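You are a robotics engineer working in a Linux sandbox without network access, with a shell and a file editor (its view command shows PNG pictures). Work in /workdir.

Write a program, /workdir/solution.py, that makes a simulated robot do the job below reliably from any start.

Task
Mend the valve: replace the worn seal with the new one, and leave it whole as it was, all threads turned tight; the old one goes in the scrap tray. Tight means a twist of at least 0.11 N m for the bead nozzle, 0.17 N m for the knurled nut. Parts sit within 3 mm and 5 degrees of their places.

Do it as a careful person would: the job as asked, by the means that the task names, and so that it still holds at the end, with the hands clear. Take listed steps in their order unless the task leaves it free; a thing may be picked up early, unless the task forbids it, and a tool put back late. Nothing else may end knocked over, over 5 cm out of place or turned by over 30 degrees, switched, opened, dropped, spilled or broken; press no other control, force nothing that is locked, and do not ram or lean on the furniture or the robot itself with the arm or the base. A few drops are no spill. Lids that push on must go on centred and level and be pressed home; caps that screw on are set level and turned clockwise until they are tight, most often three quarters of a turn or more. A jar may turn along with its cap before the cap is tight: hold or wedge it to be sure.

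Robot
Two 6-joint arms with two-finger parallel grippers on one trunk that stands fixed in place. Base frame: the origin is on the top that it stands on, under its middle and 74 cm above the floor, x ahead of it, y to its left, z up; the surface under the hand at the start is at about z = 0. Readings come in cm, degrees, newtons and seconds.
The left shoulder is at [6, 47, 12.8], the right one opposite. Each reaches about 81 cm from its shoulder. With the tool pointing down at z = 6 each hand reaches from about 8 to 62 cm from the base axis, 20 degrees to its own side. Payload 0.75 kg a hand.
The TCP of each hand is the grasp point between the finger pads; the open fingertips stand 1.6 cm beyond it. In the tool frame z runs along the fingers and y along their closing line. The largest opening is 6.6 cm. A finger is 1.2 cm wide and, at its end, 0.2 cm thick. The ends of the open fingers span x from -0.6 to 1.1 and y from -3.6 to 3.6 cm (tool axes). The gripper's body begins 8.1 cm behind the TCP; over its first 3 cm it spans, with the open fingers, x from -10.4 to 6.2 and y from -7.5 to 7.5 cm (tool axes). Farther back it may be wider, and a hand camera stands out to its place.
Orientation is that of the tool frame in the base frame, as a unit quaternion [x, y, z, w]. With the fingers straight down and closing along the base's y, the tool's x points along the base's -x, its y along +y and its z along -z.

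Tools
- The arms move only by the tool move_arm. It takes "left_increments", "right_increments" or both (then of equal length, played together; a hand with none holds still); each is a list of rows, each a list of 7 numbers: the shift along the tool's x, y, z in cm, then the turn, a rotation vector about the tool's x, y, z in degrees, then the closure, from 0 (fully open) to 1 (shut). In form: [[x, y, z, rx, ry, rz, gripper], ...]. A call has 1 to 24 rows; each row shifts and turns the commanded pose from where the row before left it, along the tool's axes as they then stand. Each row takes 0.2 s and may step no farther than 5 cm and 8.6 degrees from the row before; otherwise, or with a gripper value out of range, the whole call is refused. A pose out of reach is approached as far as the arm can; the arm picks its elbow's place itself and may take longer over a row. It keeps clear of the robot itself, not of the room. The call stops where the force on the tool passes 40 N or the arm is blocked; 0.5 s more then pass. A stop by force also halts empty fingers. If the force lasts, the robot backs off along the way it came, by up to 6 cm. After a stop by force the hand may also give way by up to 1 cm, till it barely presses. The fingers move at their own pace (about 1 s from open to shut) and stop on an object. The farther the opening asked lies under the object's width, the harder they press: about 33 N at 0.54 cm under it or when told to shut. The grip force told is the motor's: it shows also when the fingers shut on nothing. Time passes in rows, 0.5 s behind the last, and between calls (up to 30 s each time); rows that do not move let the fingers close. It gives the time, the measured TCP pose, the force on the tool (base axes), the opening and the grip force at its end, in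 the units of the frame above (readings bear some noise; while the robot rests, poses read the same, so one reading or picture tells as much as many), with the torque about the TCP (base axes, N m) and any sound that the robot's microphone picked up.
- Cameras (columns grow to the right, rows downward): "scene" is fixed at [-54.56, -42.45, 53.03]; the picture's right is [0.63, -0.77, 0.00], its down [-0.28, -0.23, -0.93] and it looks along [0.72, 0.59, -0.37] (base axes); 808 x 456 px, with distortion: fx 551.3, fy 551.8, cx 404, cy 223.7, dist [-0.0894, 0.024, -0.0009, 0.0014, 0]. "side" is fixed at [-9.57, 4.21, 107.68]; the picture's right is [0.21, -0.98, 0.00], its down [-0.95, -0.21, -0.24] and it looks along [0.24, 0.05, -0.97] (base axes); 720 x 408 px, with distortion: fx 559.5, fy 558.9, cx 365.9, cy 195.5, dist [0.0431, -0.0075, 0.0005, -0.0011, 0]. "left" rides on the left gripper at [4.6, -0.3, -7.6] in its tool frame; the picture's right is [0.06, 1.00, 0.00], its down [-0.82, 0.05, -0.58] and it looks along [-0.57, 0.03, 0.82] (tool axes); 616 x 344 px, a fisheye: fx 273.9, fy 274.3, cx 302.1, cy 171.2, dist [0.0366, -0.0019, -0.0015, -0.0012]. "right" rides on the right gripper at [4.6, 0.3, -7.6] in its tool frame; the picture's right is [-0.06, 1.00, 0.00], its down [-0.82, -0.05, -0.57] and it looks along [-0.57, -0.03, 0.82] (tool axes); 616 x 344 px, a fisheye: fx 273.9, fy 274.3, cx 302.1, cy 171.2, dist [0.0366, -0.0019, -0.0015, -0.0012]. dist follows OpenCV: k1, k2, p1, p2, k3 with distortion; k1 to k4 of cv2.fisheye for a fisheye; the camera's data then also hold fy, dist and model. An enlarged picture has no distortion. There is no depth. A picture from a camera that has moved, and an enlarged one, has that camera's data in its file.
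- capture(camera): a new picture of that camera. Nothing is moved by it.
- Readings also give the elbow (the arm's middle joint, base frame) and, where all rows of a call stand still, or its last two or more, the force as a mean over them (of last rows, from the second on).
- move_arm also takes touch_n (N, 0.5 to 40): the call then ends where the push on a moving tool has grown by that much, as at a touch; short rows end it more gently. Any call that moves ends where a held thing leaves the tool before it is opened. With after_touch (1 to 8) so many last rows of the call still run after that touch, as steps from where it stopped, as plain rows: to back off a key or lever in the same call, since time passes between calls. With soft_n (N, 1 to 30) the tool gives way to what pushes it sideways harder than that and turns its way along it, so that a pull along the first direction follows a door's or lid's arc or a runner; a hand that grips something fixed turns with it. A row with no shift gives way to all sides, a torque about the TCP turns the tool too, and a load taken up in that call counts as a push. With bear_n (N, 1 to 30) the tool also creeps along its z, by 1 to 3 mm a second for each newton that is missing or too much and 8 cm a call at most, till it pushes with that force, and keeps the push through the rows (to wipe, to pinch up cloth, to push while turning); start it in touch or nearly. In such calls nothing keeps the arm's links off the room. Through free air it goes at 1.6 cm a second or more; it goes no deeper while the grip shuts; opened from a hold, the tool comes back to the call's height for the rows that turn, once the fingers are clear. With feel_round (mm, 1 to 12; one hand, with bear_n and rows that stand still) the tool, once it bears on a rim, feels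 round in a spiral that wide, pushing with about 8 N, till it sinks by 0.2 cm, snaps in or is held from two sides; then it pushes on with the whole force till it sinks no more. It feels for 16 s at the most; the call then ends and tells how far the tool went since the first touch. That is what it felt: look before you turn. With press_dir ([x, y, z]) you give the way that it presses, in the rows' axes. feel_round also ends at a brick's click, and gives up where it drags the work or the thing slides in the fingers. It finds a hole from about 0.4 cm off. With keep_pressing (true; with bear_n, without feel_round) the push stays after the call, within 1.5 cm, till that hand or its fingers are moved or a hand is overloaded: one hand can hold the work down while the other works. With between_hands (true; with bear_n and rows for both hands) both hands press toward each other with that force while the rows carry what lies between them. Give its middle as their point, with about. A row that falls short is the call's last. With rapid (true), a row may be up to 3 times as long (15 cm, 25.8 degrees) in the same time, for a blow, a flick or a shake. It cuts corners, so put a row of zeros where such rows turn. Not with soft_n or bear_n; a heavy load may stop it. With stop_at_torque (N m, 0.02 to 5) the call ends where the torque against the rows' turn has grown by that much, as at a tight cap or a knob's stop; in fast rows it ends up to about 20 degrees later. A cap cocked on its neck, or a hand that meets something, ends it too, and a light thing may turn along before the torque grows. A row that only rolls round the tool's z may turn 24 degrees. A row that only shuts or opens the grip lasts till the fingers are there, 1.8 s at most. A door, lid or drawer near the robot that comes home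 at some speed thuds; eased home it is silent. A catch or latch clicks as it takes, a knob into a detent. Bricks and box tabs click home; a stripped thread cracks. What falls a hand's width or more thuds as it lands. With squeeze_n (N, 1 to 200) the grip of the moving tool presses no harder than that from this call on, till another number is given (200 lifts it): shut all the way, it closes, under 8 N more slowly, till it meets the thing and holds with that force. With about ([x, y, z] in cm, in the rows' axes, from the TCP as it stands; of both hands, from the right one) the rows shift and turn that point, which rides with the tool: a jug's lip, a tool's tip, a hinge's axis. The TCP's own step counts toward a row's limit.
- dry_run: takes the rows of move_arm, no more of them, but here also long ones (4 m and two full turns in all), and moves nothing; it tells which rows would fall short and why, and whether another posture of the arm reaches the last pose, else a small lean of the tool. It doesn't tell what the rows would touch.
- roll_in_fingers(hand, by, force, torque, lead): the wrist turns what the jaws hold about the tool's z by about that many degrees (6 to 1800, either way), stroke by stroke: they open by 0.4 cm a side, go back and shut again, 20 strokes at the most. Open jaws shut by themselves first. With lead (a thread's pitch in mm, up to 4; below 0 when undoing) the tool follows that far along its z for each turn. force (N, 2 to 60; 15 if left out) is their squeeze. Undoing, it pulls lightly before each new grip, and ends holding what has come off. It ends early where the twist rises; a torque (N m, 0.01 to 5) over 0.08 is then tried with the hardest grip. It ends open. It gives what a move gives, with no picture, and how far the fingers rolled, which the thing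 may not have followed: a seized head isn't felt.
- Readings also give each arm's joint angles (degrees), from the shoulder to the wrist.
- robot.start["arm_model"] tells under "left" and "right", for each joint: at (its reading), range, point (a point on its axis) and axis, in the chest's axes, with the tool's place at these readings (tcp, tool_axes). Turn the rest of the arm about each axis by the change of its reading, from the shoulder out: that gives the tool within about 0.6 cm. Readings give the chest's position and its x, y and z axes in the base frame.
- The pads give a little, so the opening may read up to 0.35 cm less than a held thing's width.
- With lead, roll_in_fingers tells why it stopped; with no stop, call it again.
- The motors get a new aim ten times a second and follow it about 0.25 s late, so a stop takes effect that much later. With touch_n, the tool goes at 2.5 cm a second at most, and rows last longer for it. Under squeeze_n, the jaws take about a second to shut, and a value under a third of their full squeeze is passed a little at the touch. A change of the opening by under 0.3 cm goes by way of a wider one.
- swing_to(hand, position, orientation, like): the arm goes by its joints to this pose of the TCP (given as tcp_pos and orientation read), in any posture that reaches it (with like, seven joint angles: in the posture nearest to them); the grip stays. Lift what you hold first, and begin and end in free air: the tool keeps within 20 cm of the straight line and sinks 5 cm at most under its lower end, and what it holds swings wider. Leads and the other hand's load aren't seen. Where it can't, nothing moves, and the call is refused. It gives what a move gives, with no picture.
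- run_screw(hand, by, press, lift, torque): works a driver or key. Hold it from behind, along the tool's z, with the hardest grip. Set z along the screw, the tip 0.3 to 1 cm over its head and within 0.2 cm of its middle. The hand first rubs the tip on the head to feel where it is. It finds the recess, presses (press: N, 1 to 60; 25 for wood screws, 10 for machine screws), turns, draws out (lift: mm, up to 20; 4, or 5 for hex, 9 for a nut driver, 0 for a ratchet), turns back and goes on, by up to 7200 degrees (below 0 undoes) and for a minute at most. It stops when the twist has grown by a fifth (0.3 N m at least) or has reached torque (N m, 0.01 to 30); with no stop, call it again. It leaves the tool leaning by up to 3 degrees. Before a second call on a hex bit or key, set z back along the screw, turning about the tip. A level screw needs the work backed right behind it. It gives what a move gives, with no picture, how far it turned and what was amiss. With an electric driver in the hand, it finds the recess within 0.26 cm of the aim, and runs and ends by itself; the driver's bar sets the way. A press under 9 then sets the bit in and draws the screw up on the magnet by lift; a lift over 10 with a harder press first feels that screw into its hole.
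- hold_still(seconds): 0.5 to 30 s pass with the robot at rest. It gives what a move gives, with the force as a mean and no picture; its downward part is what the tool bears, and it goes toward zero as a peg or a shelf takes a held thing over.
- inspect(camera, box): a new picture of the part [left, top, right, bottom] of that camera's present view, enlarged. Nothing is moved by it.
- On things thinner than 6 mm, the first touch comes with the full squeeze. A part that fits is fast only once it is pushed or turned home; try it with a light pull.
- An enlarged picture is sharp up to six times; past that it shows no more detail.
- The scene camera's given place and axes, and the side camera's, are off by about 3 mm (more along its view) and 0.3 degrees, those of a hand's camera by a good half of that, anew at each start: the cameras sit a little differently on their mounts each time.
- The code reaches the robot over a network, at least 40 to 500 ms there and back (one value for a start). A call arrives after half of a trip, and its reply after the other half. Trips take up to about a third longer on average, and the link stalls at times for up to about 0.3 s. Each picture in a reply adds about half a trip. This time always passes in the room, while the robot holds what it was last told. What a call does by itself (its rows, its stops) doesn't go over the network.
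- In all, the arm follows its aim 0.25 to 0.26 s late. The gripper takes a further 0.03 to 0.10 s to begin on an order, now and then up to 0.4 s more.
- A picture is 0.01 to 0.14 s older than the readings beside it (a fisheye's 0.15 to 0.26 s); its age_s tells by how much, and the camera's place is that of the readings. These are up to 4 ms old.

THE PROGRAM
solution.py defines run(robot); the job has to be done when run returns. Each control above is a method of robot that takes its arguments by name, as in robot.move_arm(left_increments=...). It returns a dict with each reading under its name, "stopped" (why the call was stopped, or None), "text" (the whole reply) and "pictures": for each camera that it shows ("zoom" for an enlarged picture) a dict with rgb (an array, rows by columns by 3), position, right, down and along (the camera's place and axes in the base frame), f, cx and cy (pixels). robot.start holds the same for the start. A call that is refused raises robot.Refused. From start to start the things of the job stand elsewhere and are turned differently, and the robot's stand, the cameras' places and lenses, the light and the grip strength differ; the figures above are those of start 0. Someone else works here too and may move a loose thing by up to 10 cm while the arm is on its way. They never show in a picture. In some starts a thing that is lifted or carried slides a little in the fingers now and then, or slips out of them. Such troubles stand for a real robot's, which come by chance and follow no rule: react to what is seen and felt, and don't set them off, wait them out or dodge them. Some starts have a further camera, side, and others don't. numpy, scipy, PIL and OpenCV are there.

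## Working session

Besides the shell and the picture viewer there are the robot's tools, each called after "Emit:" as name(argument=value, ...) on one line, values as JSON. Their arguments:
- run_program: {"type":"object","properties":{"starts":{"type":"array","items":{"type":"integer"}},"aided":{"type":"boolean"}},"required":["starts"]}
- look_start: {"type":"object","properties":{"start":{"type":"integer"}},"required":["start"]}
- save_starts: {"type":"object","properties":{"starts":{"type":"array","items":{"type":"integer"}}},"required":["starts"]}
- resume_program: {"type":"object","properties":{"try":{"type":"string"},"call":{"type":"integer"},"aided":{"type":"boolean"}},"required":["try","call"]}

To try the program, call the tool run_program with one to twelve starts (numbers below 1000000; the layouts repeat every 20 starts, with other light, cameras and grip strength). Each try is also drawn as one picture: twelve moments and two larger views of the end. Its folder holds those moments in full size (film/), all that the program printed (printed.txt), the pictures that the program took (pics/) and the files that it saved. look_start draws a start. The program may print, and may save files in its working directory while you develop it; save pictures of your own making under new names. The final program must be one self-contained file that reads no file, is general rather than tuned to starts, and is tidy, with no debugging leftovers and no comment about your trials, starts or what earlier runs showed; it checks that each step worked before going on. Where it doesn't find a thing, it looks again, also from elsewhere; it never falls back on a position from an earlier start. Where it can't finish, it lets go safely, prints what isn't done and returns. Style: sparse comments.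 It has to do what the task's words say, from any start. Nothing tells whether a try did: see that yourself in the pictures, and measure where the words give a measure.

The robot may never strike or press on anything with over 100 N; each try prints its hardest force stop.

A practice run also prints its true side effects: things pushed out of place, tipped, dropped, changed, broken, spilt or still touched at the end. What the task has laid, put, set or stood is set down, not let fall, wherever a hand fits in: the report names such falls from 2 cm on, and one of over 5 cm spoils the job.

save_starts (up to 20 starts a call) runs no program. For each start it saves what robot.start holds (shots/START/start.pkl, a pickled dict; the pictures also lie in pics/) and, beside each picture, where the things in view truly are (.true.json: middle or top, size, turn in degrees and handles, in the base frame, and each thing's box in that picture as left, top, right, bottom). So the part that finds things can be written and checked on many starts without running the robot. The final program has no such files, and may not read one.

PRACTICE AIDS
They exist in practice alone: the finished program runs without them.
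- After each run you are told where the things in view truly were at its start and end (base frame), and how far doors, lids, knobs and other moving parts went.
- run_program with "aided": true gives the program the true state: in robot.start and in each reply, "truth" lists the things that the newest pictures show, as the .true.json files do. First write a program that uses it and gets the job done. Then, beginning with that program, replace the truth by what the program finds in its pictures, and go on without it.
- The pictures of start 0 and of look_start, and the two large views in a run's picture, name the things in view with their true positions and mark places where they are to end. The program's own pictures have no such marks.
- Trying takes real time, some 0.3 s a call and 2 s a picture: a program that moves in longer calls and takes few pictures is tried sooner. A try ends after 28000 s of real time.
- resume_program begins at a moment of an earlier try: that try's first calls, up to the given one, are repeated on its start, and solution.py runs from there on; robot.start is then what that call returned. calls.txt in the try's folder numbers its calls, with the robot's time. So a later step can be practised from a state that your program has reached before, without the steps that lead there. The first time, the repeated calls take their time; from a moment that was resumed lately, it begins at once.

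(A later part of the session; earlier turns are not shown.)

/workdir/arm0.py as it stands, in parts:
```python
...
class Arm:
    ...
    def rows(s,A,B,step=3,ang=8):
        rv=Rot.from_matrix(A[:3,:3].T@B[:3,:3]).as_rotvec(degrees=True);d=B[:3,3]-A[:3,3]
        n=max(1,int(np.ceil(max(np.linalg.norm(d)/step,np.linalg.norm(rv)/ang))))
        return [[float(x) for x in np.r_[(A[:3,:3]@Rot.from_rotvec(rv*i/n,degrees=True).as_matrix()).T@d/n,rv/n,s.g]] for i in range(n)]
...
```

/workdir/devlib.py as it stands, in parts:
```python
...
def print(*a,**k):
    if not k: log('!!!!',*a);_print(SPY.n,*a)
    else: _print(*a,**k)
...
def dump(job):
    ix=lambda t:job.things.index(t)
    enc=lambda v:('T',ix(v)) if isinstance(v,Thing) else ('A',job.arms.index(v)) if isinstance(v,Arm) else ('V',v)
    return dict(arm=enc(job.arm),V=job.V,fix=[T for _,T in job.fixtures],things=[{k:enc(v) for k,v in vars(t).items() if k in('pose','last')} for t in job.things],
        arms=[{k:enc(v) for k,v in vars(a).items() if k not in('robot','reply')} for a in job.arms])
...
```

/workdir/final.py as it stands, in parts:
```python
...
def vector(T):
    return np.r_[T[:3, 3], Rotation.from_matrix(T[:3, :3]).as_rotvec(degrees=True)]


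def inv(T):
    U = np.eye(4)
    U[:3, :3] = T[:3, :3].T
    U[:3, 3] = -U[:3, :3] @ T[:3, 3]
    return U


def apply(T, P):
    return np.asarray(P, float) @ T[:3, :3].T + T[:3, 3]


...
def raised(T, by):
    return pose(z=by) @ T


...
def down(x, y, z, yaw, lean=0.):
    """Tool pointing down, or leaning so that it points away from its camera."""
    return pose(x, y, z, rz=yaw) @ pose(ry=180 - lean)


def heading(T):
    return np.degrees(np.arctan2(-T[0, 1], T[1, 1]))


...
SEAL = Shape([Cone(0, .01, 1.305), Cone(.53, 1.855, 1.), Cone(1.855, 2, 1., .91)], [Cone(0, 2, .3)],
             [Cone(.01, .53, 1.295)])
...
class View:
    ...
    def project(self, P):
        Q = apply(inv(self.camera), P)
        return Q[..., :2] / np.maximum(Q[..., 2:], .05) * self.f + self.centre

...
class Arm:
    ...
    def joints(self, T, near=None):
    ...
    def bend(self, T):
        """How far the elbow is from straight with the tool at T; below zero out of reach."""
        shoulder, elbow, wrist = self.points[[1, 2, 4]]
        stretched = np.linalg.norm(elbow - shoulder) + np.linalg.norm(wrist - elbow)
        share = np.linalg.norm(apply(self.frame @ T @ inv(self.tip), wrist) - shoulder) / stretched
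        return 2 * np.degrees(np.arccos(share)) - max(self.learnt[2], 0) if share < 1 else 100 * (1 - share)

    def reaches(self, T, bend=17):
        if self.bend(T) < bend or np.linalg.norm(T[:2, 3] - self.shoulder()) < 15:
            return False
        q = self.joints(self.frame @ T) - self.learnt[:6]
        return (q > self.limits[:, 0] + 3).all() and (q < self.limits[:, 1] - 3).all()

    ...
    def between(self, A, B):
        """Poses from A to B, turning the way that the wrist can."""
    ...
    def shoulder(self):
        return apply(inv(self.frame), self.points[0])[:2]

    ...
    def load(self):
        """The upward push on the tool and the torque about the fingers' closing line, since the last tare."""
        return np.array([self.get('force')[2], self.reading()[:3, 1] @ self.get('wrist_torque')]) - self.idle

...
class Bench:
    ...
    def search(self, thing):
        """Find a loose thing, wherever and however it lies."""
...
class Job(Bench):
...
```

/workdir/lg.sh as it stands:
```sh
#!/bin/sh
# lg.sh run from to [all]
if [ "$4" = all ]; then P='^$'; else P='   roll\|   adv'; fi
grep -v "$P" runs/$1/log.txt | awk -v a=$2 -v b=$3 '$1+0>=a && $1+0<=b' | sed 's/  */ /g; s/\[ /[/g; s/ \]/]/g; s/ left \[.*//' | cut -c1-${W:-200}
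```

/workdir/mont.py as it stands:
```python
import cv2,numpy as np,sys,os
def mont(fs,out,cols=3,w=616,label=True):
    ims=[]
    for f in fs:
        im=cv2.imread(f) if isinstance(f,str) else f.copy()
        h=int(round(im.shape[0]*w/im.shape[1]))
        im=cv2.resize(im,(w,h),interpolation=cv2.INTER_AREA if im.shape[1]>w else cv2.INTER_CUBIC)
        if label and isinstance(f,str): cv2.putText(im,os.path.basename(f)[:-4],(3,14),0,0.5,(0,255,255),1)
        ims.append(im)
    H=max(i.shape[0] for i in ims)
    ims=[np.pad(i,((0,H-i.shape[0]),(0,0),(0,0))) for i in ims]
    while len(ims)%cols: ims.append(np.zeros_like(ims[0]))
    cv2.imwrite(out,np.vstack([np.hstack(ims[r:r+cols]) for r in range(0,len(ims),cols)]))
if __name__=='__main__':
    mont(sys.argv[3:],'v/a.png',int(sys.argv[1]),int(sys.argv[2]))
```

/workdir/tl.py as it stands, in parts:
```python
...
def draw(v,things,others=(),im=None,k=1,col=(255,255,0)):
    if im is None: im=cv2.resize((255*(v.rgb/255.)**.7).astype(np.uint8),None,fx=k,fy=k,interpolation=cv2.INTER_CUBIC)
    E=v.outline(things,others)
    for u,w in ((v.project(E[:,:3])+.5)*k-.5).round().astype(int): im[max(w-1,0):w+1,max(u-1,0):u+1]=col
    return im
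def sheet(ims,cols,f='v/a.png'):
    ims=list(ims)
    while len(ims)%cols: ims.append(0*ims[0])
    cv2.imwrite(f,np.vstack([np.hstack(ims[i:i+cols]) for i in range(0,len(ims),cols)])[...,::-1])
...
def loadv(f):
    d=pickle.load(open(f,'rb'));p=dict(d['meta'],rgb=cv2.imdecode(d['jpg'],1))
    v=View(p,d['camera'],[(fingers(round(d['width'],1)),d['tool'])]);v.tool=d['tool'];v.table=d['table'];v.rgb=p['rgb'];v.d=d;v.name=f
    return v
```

```bash
cd /workdir; W=200 ./lg.sh 029_start8 431 470 | grep -v "travel\|lower\|grip" | head -12; python3 mont.py 2 600 runs/029_start8/o0431_hints.jpg runs/029_start8/o0435_spot.jpg runs/029_start8/o0438_spot.jpg runs/029_start12/o0511_spot.jpg runs/029_start12/o0515_spot.jpg runs/029_start12/o0812_spot.jpg;  W=200 ./lg.sh 029_start12 470 545 | grep -v "travel\|  grip" | head -30
```

```text
 431 689.1 hints valve housing [array([-16.46, -18.5 , 0.]), array([-16.46, -18.5 , 0.])]
 435 696.0 spot valve housing False [0.78, 'sh0.05'] exp [-16.46 -18.5 0.] TRUE [([-17.0, -17.9, 1.6], -3.0, 0)]
 438 699.9 spot valve housing False [0.0] exp [-16.46 -18.5 0.] TRUE [([-17.0, -17.9, 1.6], -3.0, 0)]
 440 699.9 hints valve housing [array([-17.44, -18.07, 0.]), array([-15.33, -2.99, 0.]), array([-15.33, -2.99, 0.]), array([13.59, -62.19, 0.])]
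 440 699.9 >> rest left
 445 712.5 sight right True [0.75] corr [-0.08 -2.29 -0.3 -2.45 1.91 -0.4]
 448 719.5 sight right True [0.78] corr [0.01 0.13 -0.03 0.13 -0.09 0.05]
 451 724.0 sight right True [0.79] corr [-0.04 0.07 -0.04 0.02 -0.15 -0.07]
 454 728.4 sight right True [0.78] corr [-0.01 -0.03 0. 0.01 0.11 0.04]
 454 728.4 calib right [0.93 0.15 -0.37 -1.23 -2.55 -0.37 -0.04 -0.13 0.33 -0. 0.09 0.06 0.49 -0.34 0.52] [26.59 5.22] [-0.35 -0.36 -0.36 -0.35]
 457 734.1 hints valve housing [array([-16.63, -17.46, 0.]), array([-16.63, -17.46, 0.]), array([-24.4 , 31.57, 0.])]
 460 738.3 spot valve housing True [0.82, 'sh0.92'] p[-16.21 -17.85 0.05] t[-0. 0.] y-2.6 tilt 0 exp [-16.63 -17.46 0.] TRUE [([-17.0, -17.9, 1.6], -3.0, 0)]
 472 732.1 lower True p[3.14 -14.81 5.85] t[0. 0.] y74.9 load [-0.5 -0.02] F [-0.3, 0.2, 1.7] Mz 0.0 w 3.24 0.1
 474 733.2 spot needle seat True [0.8, 'sh0.68'] p[3.09 -14.94 -0.14] t[-0. -0.] y59.9 tilt 0 exp [3.09 -15. -0.2] TRUE [([3.3, -15.0, 1.2], -31.0, 0)]
 478 738.7 lower True p[3.17 -14.73 3.02] t[0. 0.] y74.8 load [-0.1 -0.] F [-0.7, 0.4, 1.6] Mz -0.04 w 3.24 0.0
 479 740.1 grip None p[3.11 -14.78 2.89] t[-0.1 0.1] y74.9 load [4. 0.03] F [0.9, 0.2, 5.7] Mz -0.03 w 1.87 32.6
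 481 742.7 lift True p[2.93 -15.02 3.48] t[0.6 0.5] y74.8 load [-9.6 -0.21] F [0.1, 0.7, -3.9] Mz -0.03 w 1.87 33.0
 481 742.7 >> push_home 
 482 745.2 STOP stopped in row 6 (right hand): the held thing left the tool; the commanded pose is now the measured one
 482 745.2 !!!! Trouble: the needle seat slipped out of the fingers.
 482 745.2 >> recover
 483 746.9 grip None p[2.96 -14.91 18.32] t[1.3 1.] y74.7 load [-4.2 -0.07] F [-0.4, -0.1, 1.5] Mz -0.01 w 3.2 0.1
 485 748.9 lift True p[2.86 -15.01 20.3] t[2. 1.5] y74.6 load [-4.5 -0.11] F [-1.5, -1.4, -3.0] Mz -0.01 w 3.2 0.0
 485 748.9 >> search needle seat
 488 752.5 hints needle seat [array([0.25, -14.63, 0.])]
 491 756.4 spot needle seat True [0.4, 0.76, 0.49, 'sh0.75'] p[1.03 -14.44 0.67] t[54.4 -17.9] y161.8 tilt 90 exp [0.25 -14.63 0.] TRUE [([0.1, -14.2, 1.0], -19.0, 90)]
 491 756.4 >> move needle seat right
 491 756.4 >> take needle seat 
 492 762.3 grip None p[0.33 -16.85 11.41] t[0.5 0.3] y89.8 load [-1.6 -0.03] F [1.1, 0.0, -0.1] Mz 0.04 w 3.7 0.0
 495 767.6 spot needle seat True [0.7, 'sh0.81'] p[1.18 -14.2 0.69] t[54.5 -17.7] y162.0 tilt 90 exp [1.03 -14.44 0.67] TRUE [([0.1, -14.2, 1.0], -19.0, 90)]
 499 773.0 lower True p[-0.99 -13.8 4.91] t[-31.4 -3.4] y162.0 load [0. 0.] F [-0.1, 1.3, 2.2] Mz -0.1 w 3.7 0.0
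 501 774.2 spot needle seat False [0.01] exp [1.18 -14.2 0.69] TRUE []
 501 774.2 !!!! Trouble: the needle seat is not where it was.
 501 774.2 >> recover
 502 776.0 grip None p[-1.03 -13.73 4.86] t[-31.4 -3.6] y162.4 load [-0.3 -0.01] F [-0.1, 0.2, 1.9] Mz -0.02 w 5.01 0.3
 505 779.9 lift True p[-1.25 -13.89 10.59] t[-31. -3.] y161.9 load [-3.7 -0.01] F [0.7, 0.3, -1.8] Mz 0.08 w 5.01 0.0
 505 779.9 >> search needle seat
 508 786.3 hints needle seat [array([-9.93, -13.39, 0.])]
 511 790.9 spot needle seat True [0.46, 0.72, 0.54, 'sh0.76'] p[-8.77 -12.39 0.78] t[57.3 -2.2] y177.8 tilt 90 exp [-9.93 -13.39 0.] TRUE [([-9.8, -12.6, 1.0], -2.0, 90)]
 511 790.9 >> move needle seat right
 511 790.9 >> take needle seat 
 512 807.1 grip None p[-9.84 -15.61 11.19] t[0.3 0.3] y89.8 load [-1.7 -0.11] F [1.8, 1.2, 0.2] Mz -0.02 w 3.69 0.1
```

View /workdir/v/a.png

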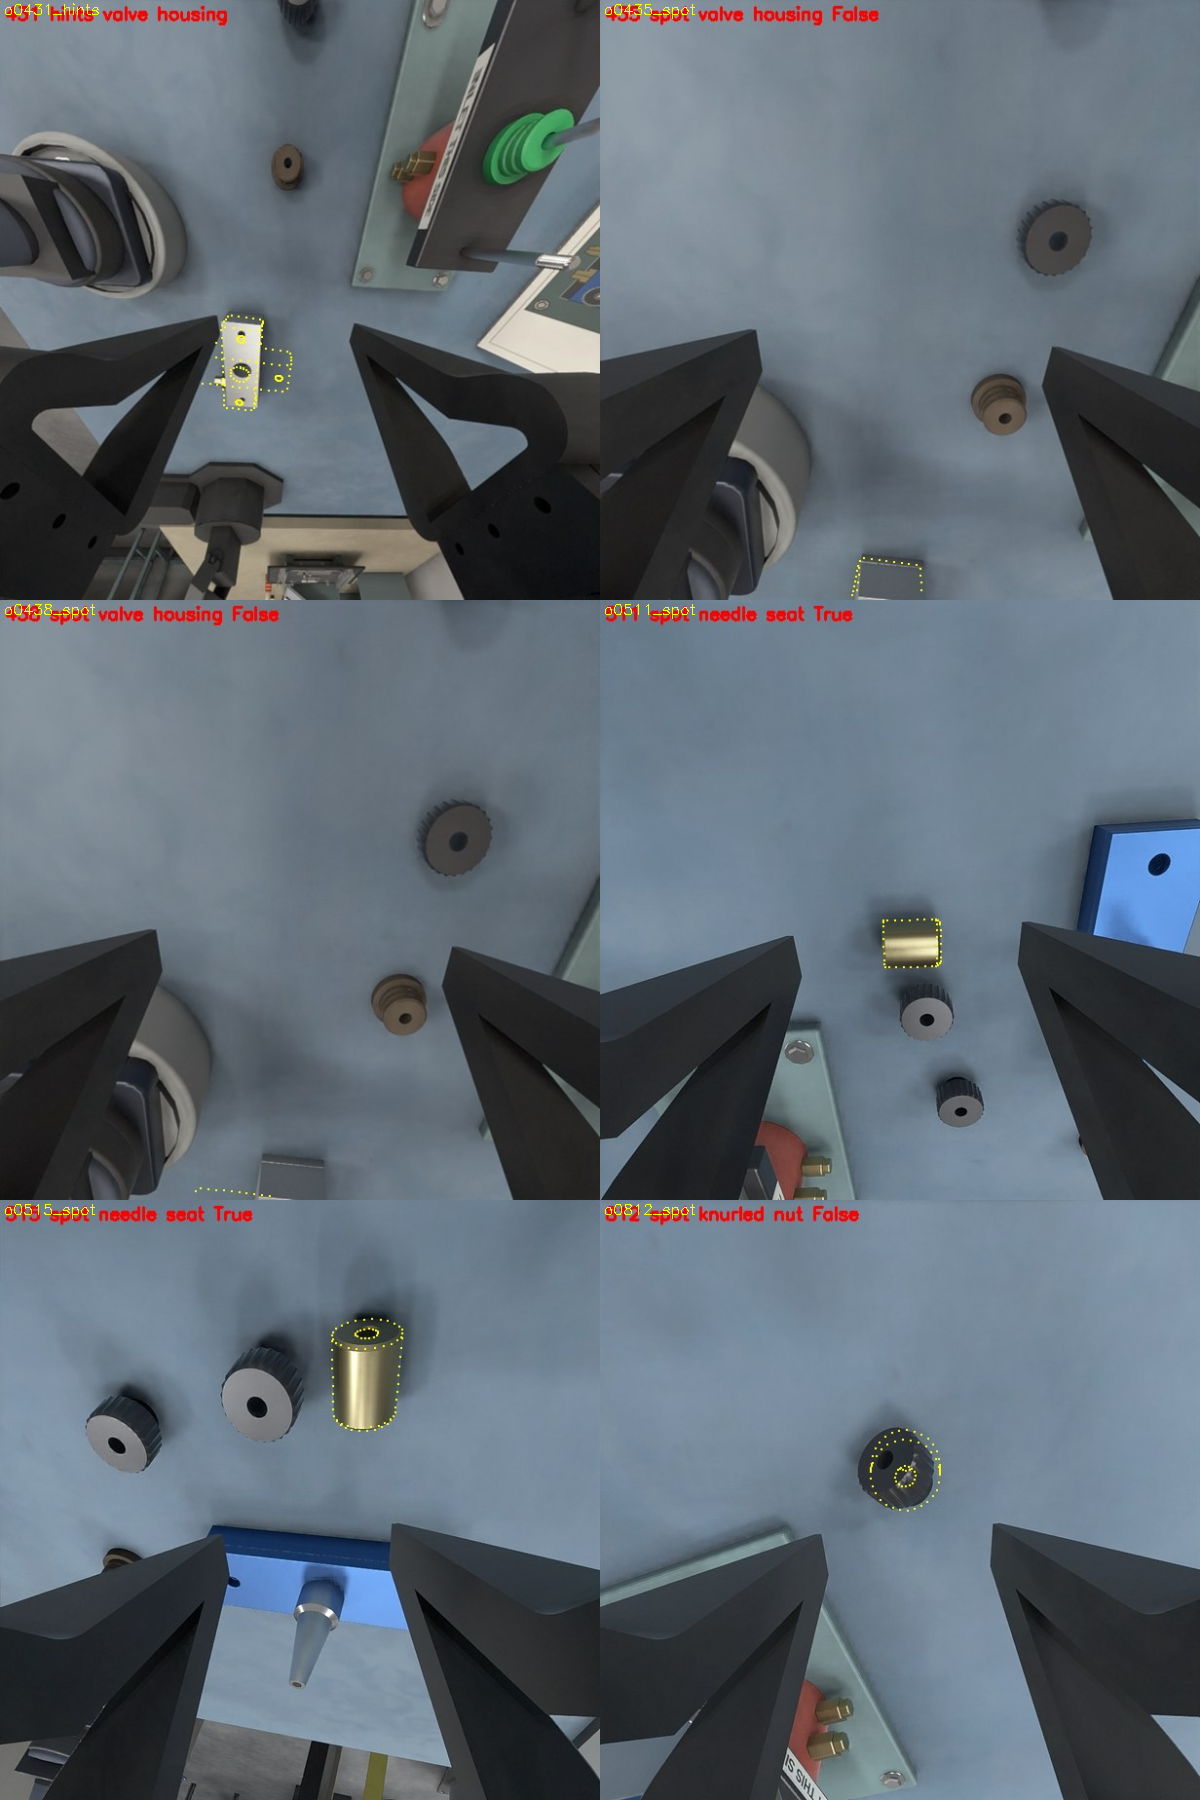

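```bash
cd /workdir; cat > expd.py <<'E'

import pickle,re
def run(robot):
    job=Job(robot);arm=job.arms[1];out=[];rng=np.random.default_rng(0)
    def test(T):
        A=arm.aim;stops=arm.between(A,raised(T,25-T[2,3]));stops=stops[len(stops)//3::len(stops)//3+1]+[stops[-1],raised(T,4),T];rows=[]
        for B in stops: rows.append([*map(float,vector(inv(A)@B)),0.]);A=B
        t=robot.dry_run(left_increments=rows)['text'];out.append((T,len(rows),t,arm.joints(T),arm.bend(T),arm.reaches(T)))
    S=arm.shoulder()
    for r in (13,15,17,19,22):
        for d in (-90,-40,0):
            for yaw in (-140,-90,-40,20):
                for z in (2,6):
                    test(down(*(S+r*np.array([np.cos(np.radians(d)),np.sin(np.radians(d))])),z,yaw))
    for i in range(250):
        test(down(rng.uniform(5,45),rng.uniform(-15,40),rng.uniform(1.5,8),rng.uniform(-180,180),rng.uniform(-40,40)))
    pickle.dump(out,open('dry.pkl','wb'));print(out[0][2]);print(out[-1][2])
E
cat final.py expd.py > solution.py
```

```text
(no output)
```

Emit:
run_program(starts=[8], aided=true)

```text
start 8: the program ran to its end; ended at 64 s after 370 calls; force stops 0; side effects: none; picture: runs/030_start8/film.png
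truly, at the start (base frame, cm): seal middle [32.9, -1.3, 1.0], turned 82.0 degrees; valve housing middle [25.2, 5.0, 8.6], turned -90.0 degrees; nozzle plate middle [26.0, 5.0, 11.6], turned -90.0 degrees; bead nozzle middle [26.0, 5.0, 14.5], turned -90.0 degrees; knurled nut middle [26.0, 9.6, 13.0], turned -90.0 degrees; knurled nut middle [26.0, 0.4, 13.0], turned -90.0 degrees; scrap tray top [17.5, 38.0, 0.4], turned -90.0 degrees; scrap tray middle [17.5, 38.0, 1.3], turned -90.0 degrees; leaflet middle [51.7, 9.2, 13.3], turned -101.0 degrees
truly, at the end (base frame, cm): seal middle [32.9, -1.3, 1.0], turned 82.0 degrees; valve housing middle [25.2, 5.0, 8.6], turned -90.0 degrees; nozzle plate middle [26.0, 5.0, 11.6], turned -90.0 degrees; bead nozzle middle [26.0, 5.0, 14.5], turned -90.0 degrees; knurled nut middle [26.0, 9.6, 13.0], turned -90.0 degrees; knurled nut middle [26.0, 0.4, 13.0], turned -90.0 degrees; scrap tray top [17.5, 38.0, 0.4], turned -90.0 degrees; scrap tray middle [17.5, 38.0, 1.3], turned -90.0 degrees; leaflet middle [51.7, 9.2, 13.3], turned -101.0 degrees
left hand would fall short: row 4, 5 (row 4: the arm would meet the robot's body; short by 4.4 cm and 0.0 degrees; no clear posture reaches the last pose from here)
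left hand would fall short: row 3, 4, 5 (row 3: the arm is stretched; short by 11.0 cm and 38.0 degrees; no clear posture reaches the last pose from here)
```

```bash
cd /workdir; cat > t22.py <<'E'
from tl import *
import re
out=pickle.load(open('runs/030_start8/dry.pkl','rb'))
def short(o):
    m=re.search(r'fall short: row ([\d, ]+) \(row (\d+): (.*?); short by ([\d.]+)',o[2])
    if not m: return None
    rows=[int(x) for x in m[1].split(',')]
    return (rows[-1]==o[1],int(m[2]),m[3],float(m[4]))
i=0
for r in (13,15,17,19,22):
    for d in (-90,-40,0):
        print(r,d,[('%.1f%s'%(s[3],s[2][-4:]) if s else '-') for s in map(short,out[i:i+8])]);i+=8
n=0
for o in out[i:]:
    s=short(o)
    if o[5] and s: print('BAD',o[0][:3,3],round(heading(o[0])),o[3].round(),round(o[4]),s,o[2][-70:])
    n+=bool(o[5])
    if not o[5] and not s and o[4]>17: print('pessimistic',o[0][:3,3],o[3].round(),round(o[4]))
print(n)
E
python3 t22.py
```

```text
13 -90 ['4.4body', '0.6body', '2.8body', '-', '4.7body', '0.6body', '4.7body', '0.8body']
13 -40 ['3.8body', '3.8body', '3.8body', '3.7body', '1.9body', '-', '4.2body', '4.2body']
13 0 ['4.1body', '4.1body', '3.9body', '4.0body', '4.2body', '4.2body', '4.2body', '4.2body']
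15 -90 ['2.0body', '2.0body', '-', '-', '3.6body', '-', '2.8body', '2.7body']
15 -40 ['3.5body', '3.6body', '2.3body', '2.3body', '-', '-', '3.5body', '3.4body']
15 0 ['1.0body', '1.0body', '1.5body', '1.5body', '0.5body', '0.5body', '2.2body', '-']
17 -90 ['2.2body', '-', '-', '-', '-', '-', '1.4body', '-']
17 -40 ['3.2body', '-', '2.0body', '-', '-', '-', '3.1body', '-']
17 0 ['-', '-', '-', '-', '-', '-', '-', '-']
19 -90 ['-', '-', '-', '-', '-', '-', '-', '-']
19 -40 ['-', '-', '-', '-', '-', '-', '-', '-']
19 0 ['-', '-', '-', '-', '-', '-', '-', '-']
22 -90 ['-', '-', '-', '-', '-', '-', '-', '-']
22 -40 ['-', '-', '-', '-', '-', '-', '-', '-']
22 0 ['-', '-', '-', '-', '-', '-', '-', '-']
BAD [11.01  9.77  6.68] -97 [ 86.  33.  80.  -7. 102. -11.] 69 (False, 3, 'joint 5 at its end (1 is at the shoulder)', 6.3) cm and 23.0 degrees; another posture of the arm reaches the last pose)
BAD [42.1  38.24  1.6 ] 131 [ 22.  36.  86. -16.  93. 158.] 75 (False, 3, 'joint 5 at its end (1 is at the shoulder)', 0.9)  cm and 7.0 degrees; another posture of the arm reaches the last pose)
BAD [25.51 36.1   1.93] 123 [  6. -18. 164.  70.  28.  67.] 152 (True, 4, "the arm would meet the robot's body", 0.5) ith the tool turned by [-7.0, 10.0, -9.0] degrees about the base axes)
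BAD [14.67 33.85  2.97] -135 [ 75. -18. 152. -18.  55. -48.] 141 (True, 5, "the arm would meet the robot's body", 3.6) with the tool turned by [10.0, 10.0, 4.0] degrees about the base axes)
pessimistic [20.8  33.04  4.57] [  40.   -2.  133.    3.   70. -173.] 122
pessimistic [20.27  2.91  7.96] [ 72.  24.  85.   0.  70. 173.] 74
BAD [21.7  14.78  2.23] -33 [56. 35. 88. 14. 95. 19.] 76 (False, 3, 'joint 5 at its end (1 is at the shoulder)', 2.6)  cm and 8.0 degrees; another posture of the arm reaches the last pose)
BAD [44.27 31.41  4.26] 173 [  19.   44.   66.    7.  107. -169.] 55 (False, 3, 'joint 5 at its end (1 is at the shoulder)', 2.3) cm and 28.0 degrees; another posture of the arm reaches the last pose)
BAD [ 7.95 -1.45  5.23] -38 [101.  23. 103. -51.  47.  97.] 92 (True, 4, "the arm would meet the robot's body", 4.1) ith the tool turned by [0.0, 27.0, -14.0] degrees about the base axes)
BAD [37.87 17.17  4.6 ] -88 [ 52.  41.  70. -20.  98. -34.] 58 (False, 2, 'joint 5 at its end (1 is at the shoulder)', 1.4)  cm and 8.0 degrees; another posture of the arm reaches the last pose)
BAD [38.65 11.76  4.59] -87 [ 53.  48.  55. -15. 101. -34.] 44 (False, 2, 'joint 5 at its end (1 is at the shoulder)', 2.0)  cm and 8.0 degrees; another posture of the arm reaches the last pose)
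pessimistic [ 8.25 33.14  7.62] [ 83.  -3. 135.  -2.  87.  -2.] 124
BAD [42.37  9.18  6.53] 0 [ 40.  59.  29.  17. 111.  44.] 18 (False, 4, 'the arm is stretched', 2.4)  cm and 4.0 degrees; another posture of the arm reaches the last pose)
BAD [ 9.68 -1.4   6.74] -18 [ 97.  26.  89. -34.  63.  95.] 78 (True, 5, "the arm would meet the robot's body", 3.6) ith the tool turned by [-12.0, 4.0, -8.0] degrees about the base axes)
BAD [ 5.54 -6.07  3.41] 65 [ 93.  57.  37.  -6. 102. 157.] 25 (True, 5, "the arm would meet the robot's body", 2.4)  cm and 0.0 degrees; no clear posture reaches the last pose from here)
BAD [ 5.52 30.53  4.73] -23 [101. -27. 154. -10.  53.  84.] 142 (True, 5, "the arm would meet the robot's body", 1.6)  with the tool turned by [6.0, 14.0, 0.0] degrees about the base axes)
pessimistic [15.26  1.88  5.15] [  79.   23.   92.   -0.   60. -175.] 81
BAD [ 6.63 -4.65  2.09] -60 [ 92.  31.  86. -10.  50.  38.] 75 (True, 5, "the arm would meet the robot's body", 1.3) ith the tool turned by [-7.0, 13.0, -4.0] degrees about the base axes)
BAD [ 5.81 -2.    7.16] -54 [100.  18. 104. -40.  40.  73.] 93 (True, 4, "the arm would meet the robot's body", 9.4) with the tool turned by [24.0, 18.0, 0.0] degrees about the base axes)
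BAD [10.05 31.86  6.81] -131 [  37.  -34.  158.   33.   63. -112.] 147 (True, 5, "the arm would meet the robot's body", 0.5) with the tool turned by [9.0, 10.0, -7.0] degrees about the base axes)
BAD [17.49 26.61  3.36] 96 [ 38. -21. 164.  75.  27.  68.] 153 (True, 5, "the arm would meet the robot's body", 3.8) ith the tool turned by [-1.0, 12.0, -9.0] degrees about the base axes)
BAD [ 5.67 -5.93  5.01] 40 [80. 30. 88. 38. 51. 98.] 77 (True, 5, "the arm would meet the robot's body", 1.0) ith the tool turned by [0.0, 28.0, -12.0] degrees about the base axes)
pessimistic [23.1  28.44  7.49] [  44.    5.  119.    4.   81. -172.] 108
BAD [17.92 35.19  2.5 ] -86 [ 34. -27. 159.  14.  41. -63.] 148 (True, 5, "the arm would meet the robot's body", 1.9) ith the tool turned by [10.0, 11.0, -2.0] degrees about the base axes)
BAD [36.35 11.45  2.78] -83 [ 56.  54.  49. -17. 110. -28.] 37 (False, 2, 'joint 5 at its end (1 is at the shoulder)', 3.5) cm and 16.0 degrees; another posture of the arm reaches the last pose)
199
```

```bash
cd /workdir; for r in 028_start5 028_start7 028_start13 028_start14 028_start16 028_start19; do grep " spot " runs/$r/log.txt | sed 's/  */ /g; s/\[ /[/g' | grep -v ", 0)\]$" | awk -v r=$r '{print r, $0}' | cut -c1-215 | head -9; done; grep -h " spot " runs/028_*/log.txt | wc -l
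```

```text
028_start5  83 170.3 spot knurled nut False [0.11] exp [0. -4.6 12. ] TRUE [([0.0, 4.6, 13.0], 0.0, 0), ([6.2, 0.2, 1.2], 251.0, 90)]
028_start5  89 178.5 spot knurled nut False [0.38, 0.49, 0.45, 0.35] exp [-3.59 -2.48 0.97] TRUE [([0.0, 4.6, 13.0], 0.0, 0), ([6.2, 0.2, 1.2], 251.0, 90)]
028_start5  92 190.3 spot knurled nut True [0.52, 0.68, 0.61, 'sh0.75'] p[7.64 0.2 1.38] t[57.1 -4.2] y175.8 tilt 92 exp [6.9 0.18 0. ] TRUE [([0.0, 4.6, 13.0], 0.0, 0), ([6.2, 0.2, 1.2], 251.0, 90)]
028_start5  97 208.6 spot knurled nut True [0.58, 'sh0.66'] p[6.94 0.53 1.2 ] t[57. -5.7] y174.3 tilt 92 exp [7.64 0.2 1.38] TRUE [([0.0, 4.6, 13.0], 0.0, 0), ([6.2, 0.2, 1.2], 251.0, 90)]
028_start5  105 217.0 spot knurled nut True [0.57, 'sh0.66'] p[6.94 0.44 0.88] t[57.1 -4.4] y175.6 tilt 92 exp [6.94 0.53 1.2 ] TRUE [([0.0, 4.6, 13.0], 0.0, 0), ([6.2, 0.2, 1.2], 251.0, 90)]
028_start5  124 244.6 spot knurled nut True [0.54, 0.62, 0.5, 'sh0.68'] p[4.31 0.71 1.46] t[-57. 5.] y-5.0 tilt 92 exp [6.54 0.6 0. ] TRUE [([0.0, 4.6, 13.0], 0.0, 0), ([6.3, 0.4, 1.2], 267.0, 90)]
028_start5  133 268.8 spot knurled nut False [0.12, 0.37, 0.11, 0.16] exp [0.29 -6.4 0.97] TRUE [([0.0, 4.6, 13.0], 0.0, 0), ([6.3, 0.4, 1.2], 267.0, 90)]
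028_start5  136 277.9 spot knurled nut True [0.29, 0.63, 0.33, 'sh0.56'] p[4.85 1.17 2.48] t[57.3 0.1] y-179.9 tilt 92 exp [4.29 2.77 0.97] TRUE [([0.0, 4.6, 13.0], 0.0, 0), ([6.3, 0.4, 1.2], 267.0, 90)]
028_start5  143 301.1 spot knurled nut False [0.31] exp [4.85 1.17 2.48] TRUE [([0.0, 4.6, 13.0], 0.0, 0), ([6.3, 0.4, 1.2], 267.0, 90)]
028_start7  86 173.7 spot knurled nut False [0.15] exp [0. -4.6 12. ] TRUE [([0.0, 4.6, 13.0], 0.0, 0), ([7.8, 3.2, 1.0], 48.0, 180)]
028_start7  94 185.0 spot knurled nut True [0.71, 0.65, 0.78, 'sh0.77'] p[7.7 3.44 2.34] t[0. 0.] y42.0 tilt 180 exp [7.75 2.84 0. ] TRUE [([0.0, 4.6, 13.0], 0.0, 0), ([7.8, 3.2, 1.0], 48.0, 180)]
028_start7  98 209.5 spot knurled nut True [0.74, 'sh0.61'] p[7.7 3.25 2.3 ] t[0. -0.] y42.0 tilt 180 exp [7.7 3.44 2.34] TRUE [([0.0, 4.6, 13.0], 0.0, 0), ([7.8, 3.2, 1.0], 48.0, 180)]
028_start7  104 216.1 spot knurled nut True [0.72, 'sh0.57'] p[7.76 3.22 2.27] t[0. -0.] y42.0 tilt 180 exp [7.7 3.25 2.3 ] TRUE [([0.0, 4.6, 13.0], 0.0, 0), ([7.8, 3.2, 1.0], 48.0, 180)]
028_start7  138 262.7 spot knurled nut True [0.68, 0.66, 0.77, 'sh0.68'] p[-9.03 -14.74 2.04] t[0. -0.] y90.1 tilt 180 exp [-9.11 -14.79 0. ] TRUE [([0.0, 4.6, 13.0], 0.0, 0), ([-9.3, -14.2, 1.0], 8.0, 180)]
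028_start7  142 272.8 spot knurled nut True [0.7, 'sh0.52'] p[-9.1 -14.78 1.79] t[0. -0.] y90.1 tilt 180 exp [-9.03 -14.74 2.04] TRUE [([0.0, 4.6, 13.0], 0.0, 0), ([-9.3, -14.2, 1.0], 8.0, 180)]
028_start7  149 280.0 spot knurled nut True [0.7, 'sh0.39'] p[-9.04 -14.86 1.81] t[0. -0.] y90.1 tilt 180 exp [-9.1 -14.78 1.79] TRUE [([0.0, 4.6, 13.0], 0.0, 0), ([-9.3, -14.2, 1.0], 8.0, 180)]
028_start7  178 321.6 spot knurled nut True [0.63, 0.78, 0.64, 'sh0.66'] p[-9.92 -14.21 1.23] t[-28.7 49.6] y-60.0 tilt 92 exp [-9.51 -14.93 0. ] TRUE [([0.0, 4.6, 13.0], 0.0, 0), ([-9.7, -14.6, 1.3], -63.0, 90)]
028_start7  183 334.0 spot knurled nut True [0.79, 'sh0.45'] p[-10.07 -14.19 1.14] t[-28. 50.] y-60.7 tilt 92 exp [-9.92 -14.21 1.23] TRUE [([0.0, 4.6, 13.0], 0.0, 0), ([-9.7, -14.6, 1.3], -63.0, 90)]
028_start13  84 185.9 spot knurled nut False [0.17] exp [0. -4.6 12. ] TRUE [([0.0, 4.6, 13.0], 0.0, 0), ([11.5, -1.8, 1.3], -74.0, 90)]
028_start13  90 194.7 spot knurled nut True [0.48, 0.63, 0.5, 'sh0.77'] p[11.74 -2.83 1.23] t[14.7 -55.3] y104.9 tilt 92 exp [11.62 -2.08 0. ] TRUE [([0.0, 4.6, 13.0], 0.0, 0), ([11.5, -1.8, 1.3], -74.0, 90)]
028_start13  94 209.1 spot knurled nut True [0.68, 'sh0.82'] p[11.64 -2.7 1.1 ] t[15.7 -55.1] y105.9 tilt 92 exp [11.74 -2.83 1.23] TRUE [([0.0, 4.6, 13.0], 0.0, 0), ([11.5, -1.8, 1.3], -74.0, 90)]
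028_start13  102 218.6 spot knurled nut True [0.66, 'sh0.80'] p[11.63 -2.66 1.17] t[15.7 -55.1] y105.9 tilt 92 exp [11.64 -2.7 1.1 ] TRUE [([0.0, 4.6, 13.0], 0.0, 0), ([11.5, -1.8, 1.3], -74.0, 90)]
028_start13  136 275.2 spot knurled nut True [0.5, 0.77, 0.5, 'sh0.64'] p[-2.66 -18.76 0.57] t[-23.4 41.4] y119.4 tilt 56 exp [-2.93 -18.15 0. ] TRUE [([0.0, 4.6, 13.0], 0.0, 0), ([-3.0, -18.1, 1.2], -39.0, 55)]
028_start13  140 286.0 spot knurled nut True [0.77, 'sh0.53'] p[-2.64 -18.7 0.57] t[-23.6 41.2] y119.8 tilt 56 exp [-2.66 -18.76 0.57] TRUE [([0.0, 4.6, 13.0], 0.0, 0), ([-3.0, -18.1, 1.2], -39.0, 55)]
028_start13  147 294.4 spot knurled nut True [0.74, 'sh0.54'] p[-2.67 -18.68 0.55] t[-23.6 41.2] y119.8 tilt 56 exp [-2.64 -18.7 0.57] TRUE [([0.0, 4.6, 13.0], 0.0, 0), ([-3.0, -18.1, 1.2], -39.0, 55)]
028_start16  84 167.1 spot knurled nut False [0.17] exp [0. -4.6 12. ] TRUE [([0.0, 4.6, 13.0], 0.0, 0), ([4.2, -14.3, 1.3], 116.0, 90)]
028_start16  90 175.7 spot knurled nut True [0.67, 0.7, 0.61, 'sh0.71'] p[2.95 -14.73 1.62] t[-53.7 -19.9] y20.3 tilt 92 exp [4.19 -14.33 0. ] TRUE [([0.0, 4.6, 13.0], 0.0, 0), ([4.2, -14.3, 1.3], 116.0, 90)]
028_start16  94 191.1 spot knurled nut True [0.57, 'sh0.66'] p[3.46 -14.75 1.03] t[-47.8 -31.5] y33.4 tilt 92 exp [2.95 -14.73 1.62] TRUE [([0.0, 4.6, 13.0], 0.0, 0), ([4.2, -14.3, 1.3], 116.0, 90)]
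028_start19  87 175.4 spot knurled nut False [0.15] exp [0. -4.6 12. ] TRUE [([0.0, 4.6, 13.0], 0.0, 0), ([33.8, -72.1, -72.8], -38.0, 54)]
028_start19  93 185.2 spot knurled nut False [0.0, 0.0, 0.0, 0.0] exp [36. -6.22 0. ] TRUE [([0.0, 4.6, 13.0], 0.0, 0), ([33.8, -72.1, -72.8], -38.0, 54)]
028_start19  97 195.6 spot knurled nut False [0.0, 0.0, 0.0, 0.0] exp [-4.34 41.97 0. ] TRUE [([0.0, 4.6, 13.0], 0.0, 0), ([33.8, -72.1, -72.8], -38.0, 54)]
028_start19  107 209.1 spot knurled nut True [0.6, 0.61, 0.42, 'sh0.67'] p[3.75 -0.68 2.74] t[57.3 0.6] y-179.4 tilt 92 exp [4.09 1.4 0.97] TRUE [([0.0, 4.6, 13.0], 0.0, 0), ([33.8, -72.1, -72.8], -38.0, 54)]
028_start19  114 232.7 spot knurled nut False [0.14, 0.38, 0.21, 0.16] exp [-0. -6.35 0.97] TRUE [([0.0, 4.6, 13.0], 0.0, 0), ([33.8, -72.1, -72.8], -38.0, 54)]
028_start19  117 243.4 spot knurled nut True [0.53, 0.59, 0.38, 'sh0.63'] p[3.74 0.04 2.74] t[57.3 0.8] y-179.2 tilt 92 exp [4.04 0.69 0.97] TRUE [([0.0, 4.6, 13.0], 0.0, 0), ([33.8, -72.1, -72.8], -38.0, 54)]
028_start19  124 266.3 spot knurled nut False [0.53, 0.63, 0.61, 'sh0.04'] exp [-2.56 7.73 0.97] TRUE [([0.0, 4.6, 13.0], 0.0, 0), ([33.8, -72.1, -72.8], -38.0, 54)]
028_start19  127 274.0 spot knurled nut True [0.34, 0.71, 0.34, 'sh0.50'] p[1.81 1.24 2.23] t[-57.1 4.4] y-4.4 tilt 92 exp [4.05 1.21 0.97] TRUE [([0.0, 4.6, 13.0], 0.0, 0), ([33.8, -72.1, -72.8], -38.0, 54)]
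028_start19  156 326.6 spot new seal True [0.42, 0.75, 0.53, 'sh0.98'] p[-14.28 0.74 0.96] t[4.1 -55.7] y94.2 tilt 103 exp [-14.36 1.18 0. ] TRUE [([-14.4, 1.2, 1.2], 211.0, 102)]
94
```

```bash
cd /workdir; cat > t23.py <<'E'
from tl import *
import os
cases=[]
SM={'knurled nut':0,'needle seat':3,'worn seal':5,'seal':6}
for f in sorted(glob.glob('runs/028_*/v*.pkl')+glob.glob('runs/029_start12/v0[458]*.pkl')+glob.glob('runs/026_start[4]/v0[01]*.pkl')):
    d=pickle.load(open(f,'rb'))
    if d['held'] or d['V'] is None or d['meta']['f']<600: continue
    for t in d['truth']:
        if t['name'] in SM and 'centre' in t and t['tilt']>20:
            c=np.array(t['centre'])-d['V'];Q=apply(inv(d['camera']),c);uv=Q[:2]/Q[2]*d['meta']['f']+(d['meta']['cx'],d['meta']['cy'])
            if c[2]>0 and Q[2]<26 and (uv>60).all() and (uv<np.array([d['meta']['cx'],d['meta']['cy']])*2-60).all(): cases.append((f,SM[t['name']],c,t['tilt']))
print(len(cases));pickle.dump(cases,open('cases_tip.pkl','wb'))
for c in cases: print(c[0][5:-4],c[1],c[3],end='; ')
E
python3 t23.py
```

```text
0
```

```bash
cd /workdir; python3 -c "
import pickle
d=pickle.load(open('runs/028_start13/v0094.pkl','rb'));print(d['meta'],d['V'],d['held'],d['truth'][:2])"; sed -i "s/\['f'\]<600/['f']<480/" t23.py; python3 t23.py
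```

```text
{'position': array([37.32, -9.62, 18.39]), 'right': array([-0.9897, -0.1414, -0.0204]), 'down': array([-0.1367,  0.8954,  0.4237]), 'along': array([-0.0417,  0.4222, -0.9056]), 'f': 450.8, 'cx': 313.2, 'cy': 447.4, 'age_s': 0.206} [26. -5.  0.] None [{'name': 'seal', 'centre': [15.2, -18.8, 1.0], 'size': [2.6, 2.6, 2.0], 'yaw': 122.0, 'tilt': 0, 'foot_top_z': [0.0, 2.0]}, {'name': 'valve housing', 'centre': [25.2, -5.0, 8.6], 'size': [11.6, 5.6, 3.2], 'yaw': -90.0, 'tilt': 0, 'foot_top_z': [7.0, 10.2]}]
0
```

```bash
cd /workdir; sed -i "s/\['f'\]<480/['f']<400/; s/(uv<np.array(\[d\['meta'\]\['cx'\],d\['meta'\]\['cy'\]\])\*2-60)/(uv<np.array(cv2.imdecode(d['jpg'],1).shape[1::-1])-60)/" t23.py; python3 t23.py; python3 -c "
import pickle,cv2
d=pickle.load(open('runs/028_start13/v0094.pkl','rb'));print(cv2.imdecode(d['jpg'],1).shape)"
```

```text
71
028_start13/v0084 0 90; 028_start13/v0090 0 90; 028_start13/v0094 0 90; 028_start13/v0102 0 90; 028_start13/v0136 0 55; 028_start13/v0140 0 55; 028_start13/v0147 0 55; 028_start16/v0090 0 90; 028_start16/v0094 0 90; 028_start19/v0156 6 102; 028_start19/v0160 6 102; 028_start19/v0168 6 102; 028_start19/v0196 6 102; 028_start19/v0200 6 102; 028_start19/v0207 6 102; 028_start5/v0097 0 90; 028_start5/v0105 0 90; 028_start5/v0124 0 90; 028_start5/v0133 0 90; 028_start5/v0189 0 90; 028_start5/v0194 0 90; 028_start7/v0094 0 180; 028_start7/v0098 0 180; 028_start7/v0104 0 180; 028_start7/v0138 0 180; 028_start7/v0142 0 180; 028_start7/v0149 0 180; 028_start7/v0178 0 90; 028_start7/v0183 0 90; 028_start7/v0189 0 90; 028_start7/v0247 6 180; 028_start7/v0251 6 180; 028_start7/v0258 6 180; 028_start7/v0287 6 102; 028_start7/v0292 6 102; 028_start7/v0300 6 102; 028_start7/v0315 6 102; 028_start7/v0320 6 102; 028_start7/v0327 6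 102; 028_start7/v0358 6 102; 028_start7/v0362 6 102; 028_start7/v0370 6 102; 028_start7/v0402 6 102; 028_start7/v0407 6 102; 028_start7/v0412 6 102; 028_start7/v0442 6 102; 028_start7/v0447 6 102; 028_start7/v0452 6 102; 028_start7/v0482 6 102; 028_start7/v0487 6 102; 028_start7/v0493 6 102; 028_start7/v0511 6 102; 028_start7/v0516 6 102; 028_start7/v0522 6 102; 029_start12/v0491 3 90; 029_start12/v0495 3 90; 029_start12/v0511 3 90; 029_start12/v0515 3 90; 029_start12/v0521 3 90; 029_start12/v0552 3 90; 029_start12/v0552 0 55; 029_start12/v0556 3 90; 029_start12/v0556 0 55; 029_start12/v0561 3 90; 029_start12/v0561 0 55; 029_start12/v0591 3 180; 029_start12/v0596 3 180; 029_start12/v0812 0 55; 029_start12/v0822 0 55; 029_start12/v0827 0 55; 029_start12/v0832 0 55; (616, 616, 3)
```

```bash
cd /workdir; cat > t24.py <<'E'
from tl import *
cases=pickle.load(open('cases_tip.pkl','rb'));ims=[]
for f,k,c,tl in cases:
    if k==6 and f[-8:-4] in('0160','0168','0207','0251','0258','0292','0300','0327','0370','0412','0452','0493'):
        v=loadv(f);T=v.d['poses'][6]
        u,w=v.project(c).round().astype(int);im=draw(v,[(SEAL,T)],k=2) if T is not None else cv2.resize(v.rgb,None,fx=2,fy=2)
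        im=np.pad(im,((200,200),(200,200),(0,0)));ims.append(im[2*w+200-150:2*w+200+150,2*u+200-150:2*u+200+150])
sheet(ims,4)
E
python3 t24.py
```

```text
(no output)
```

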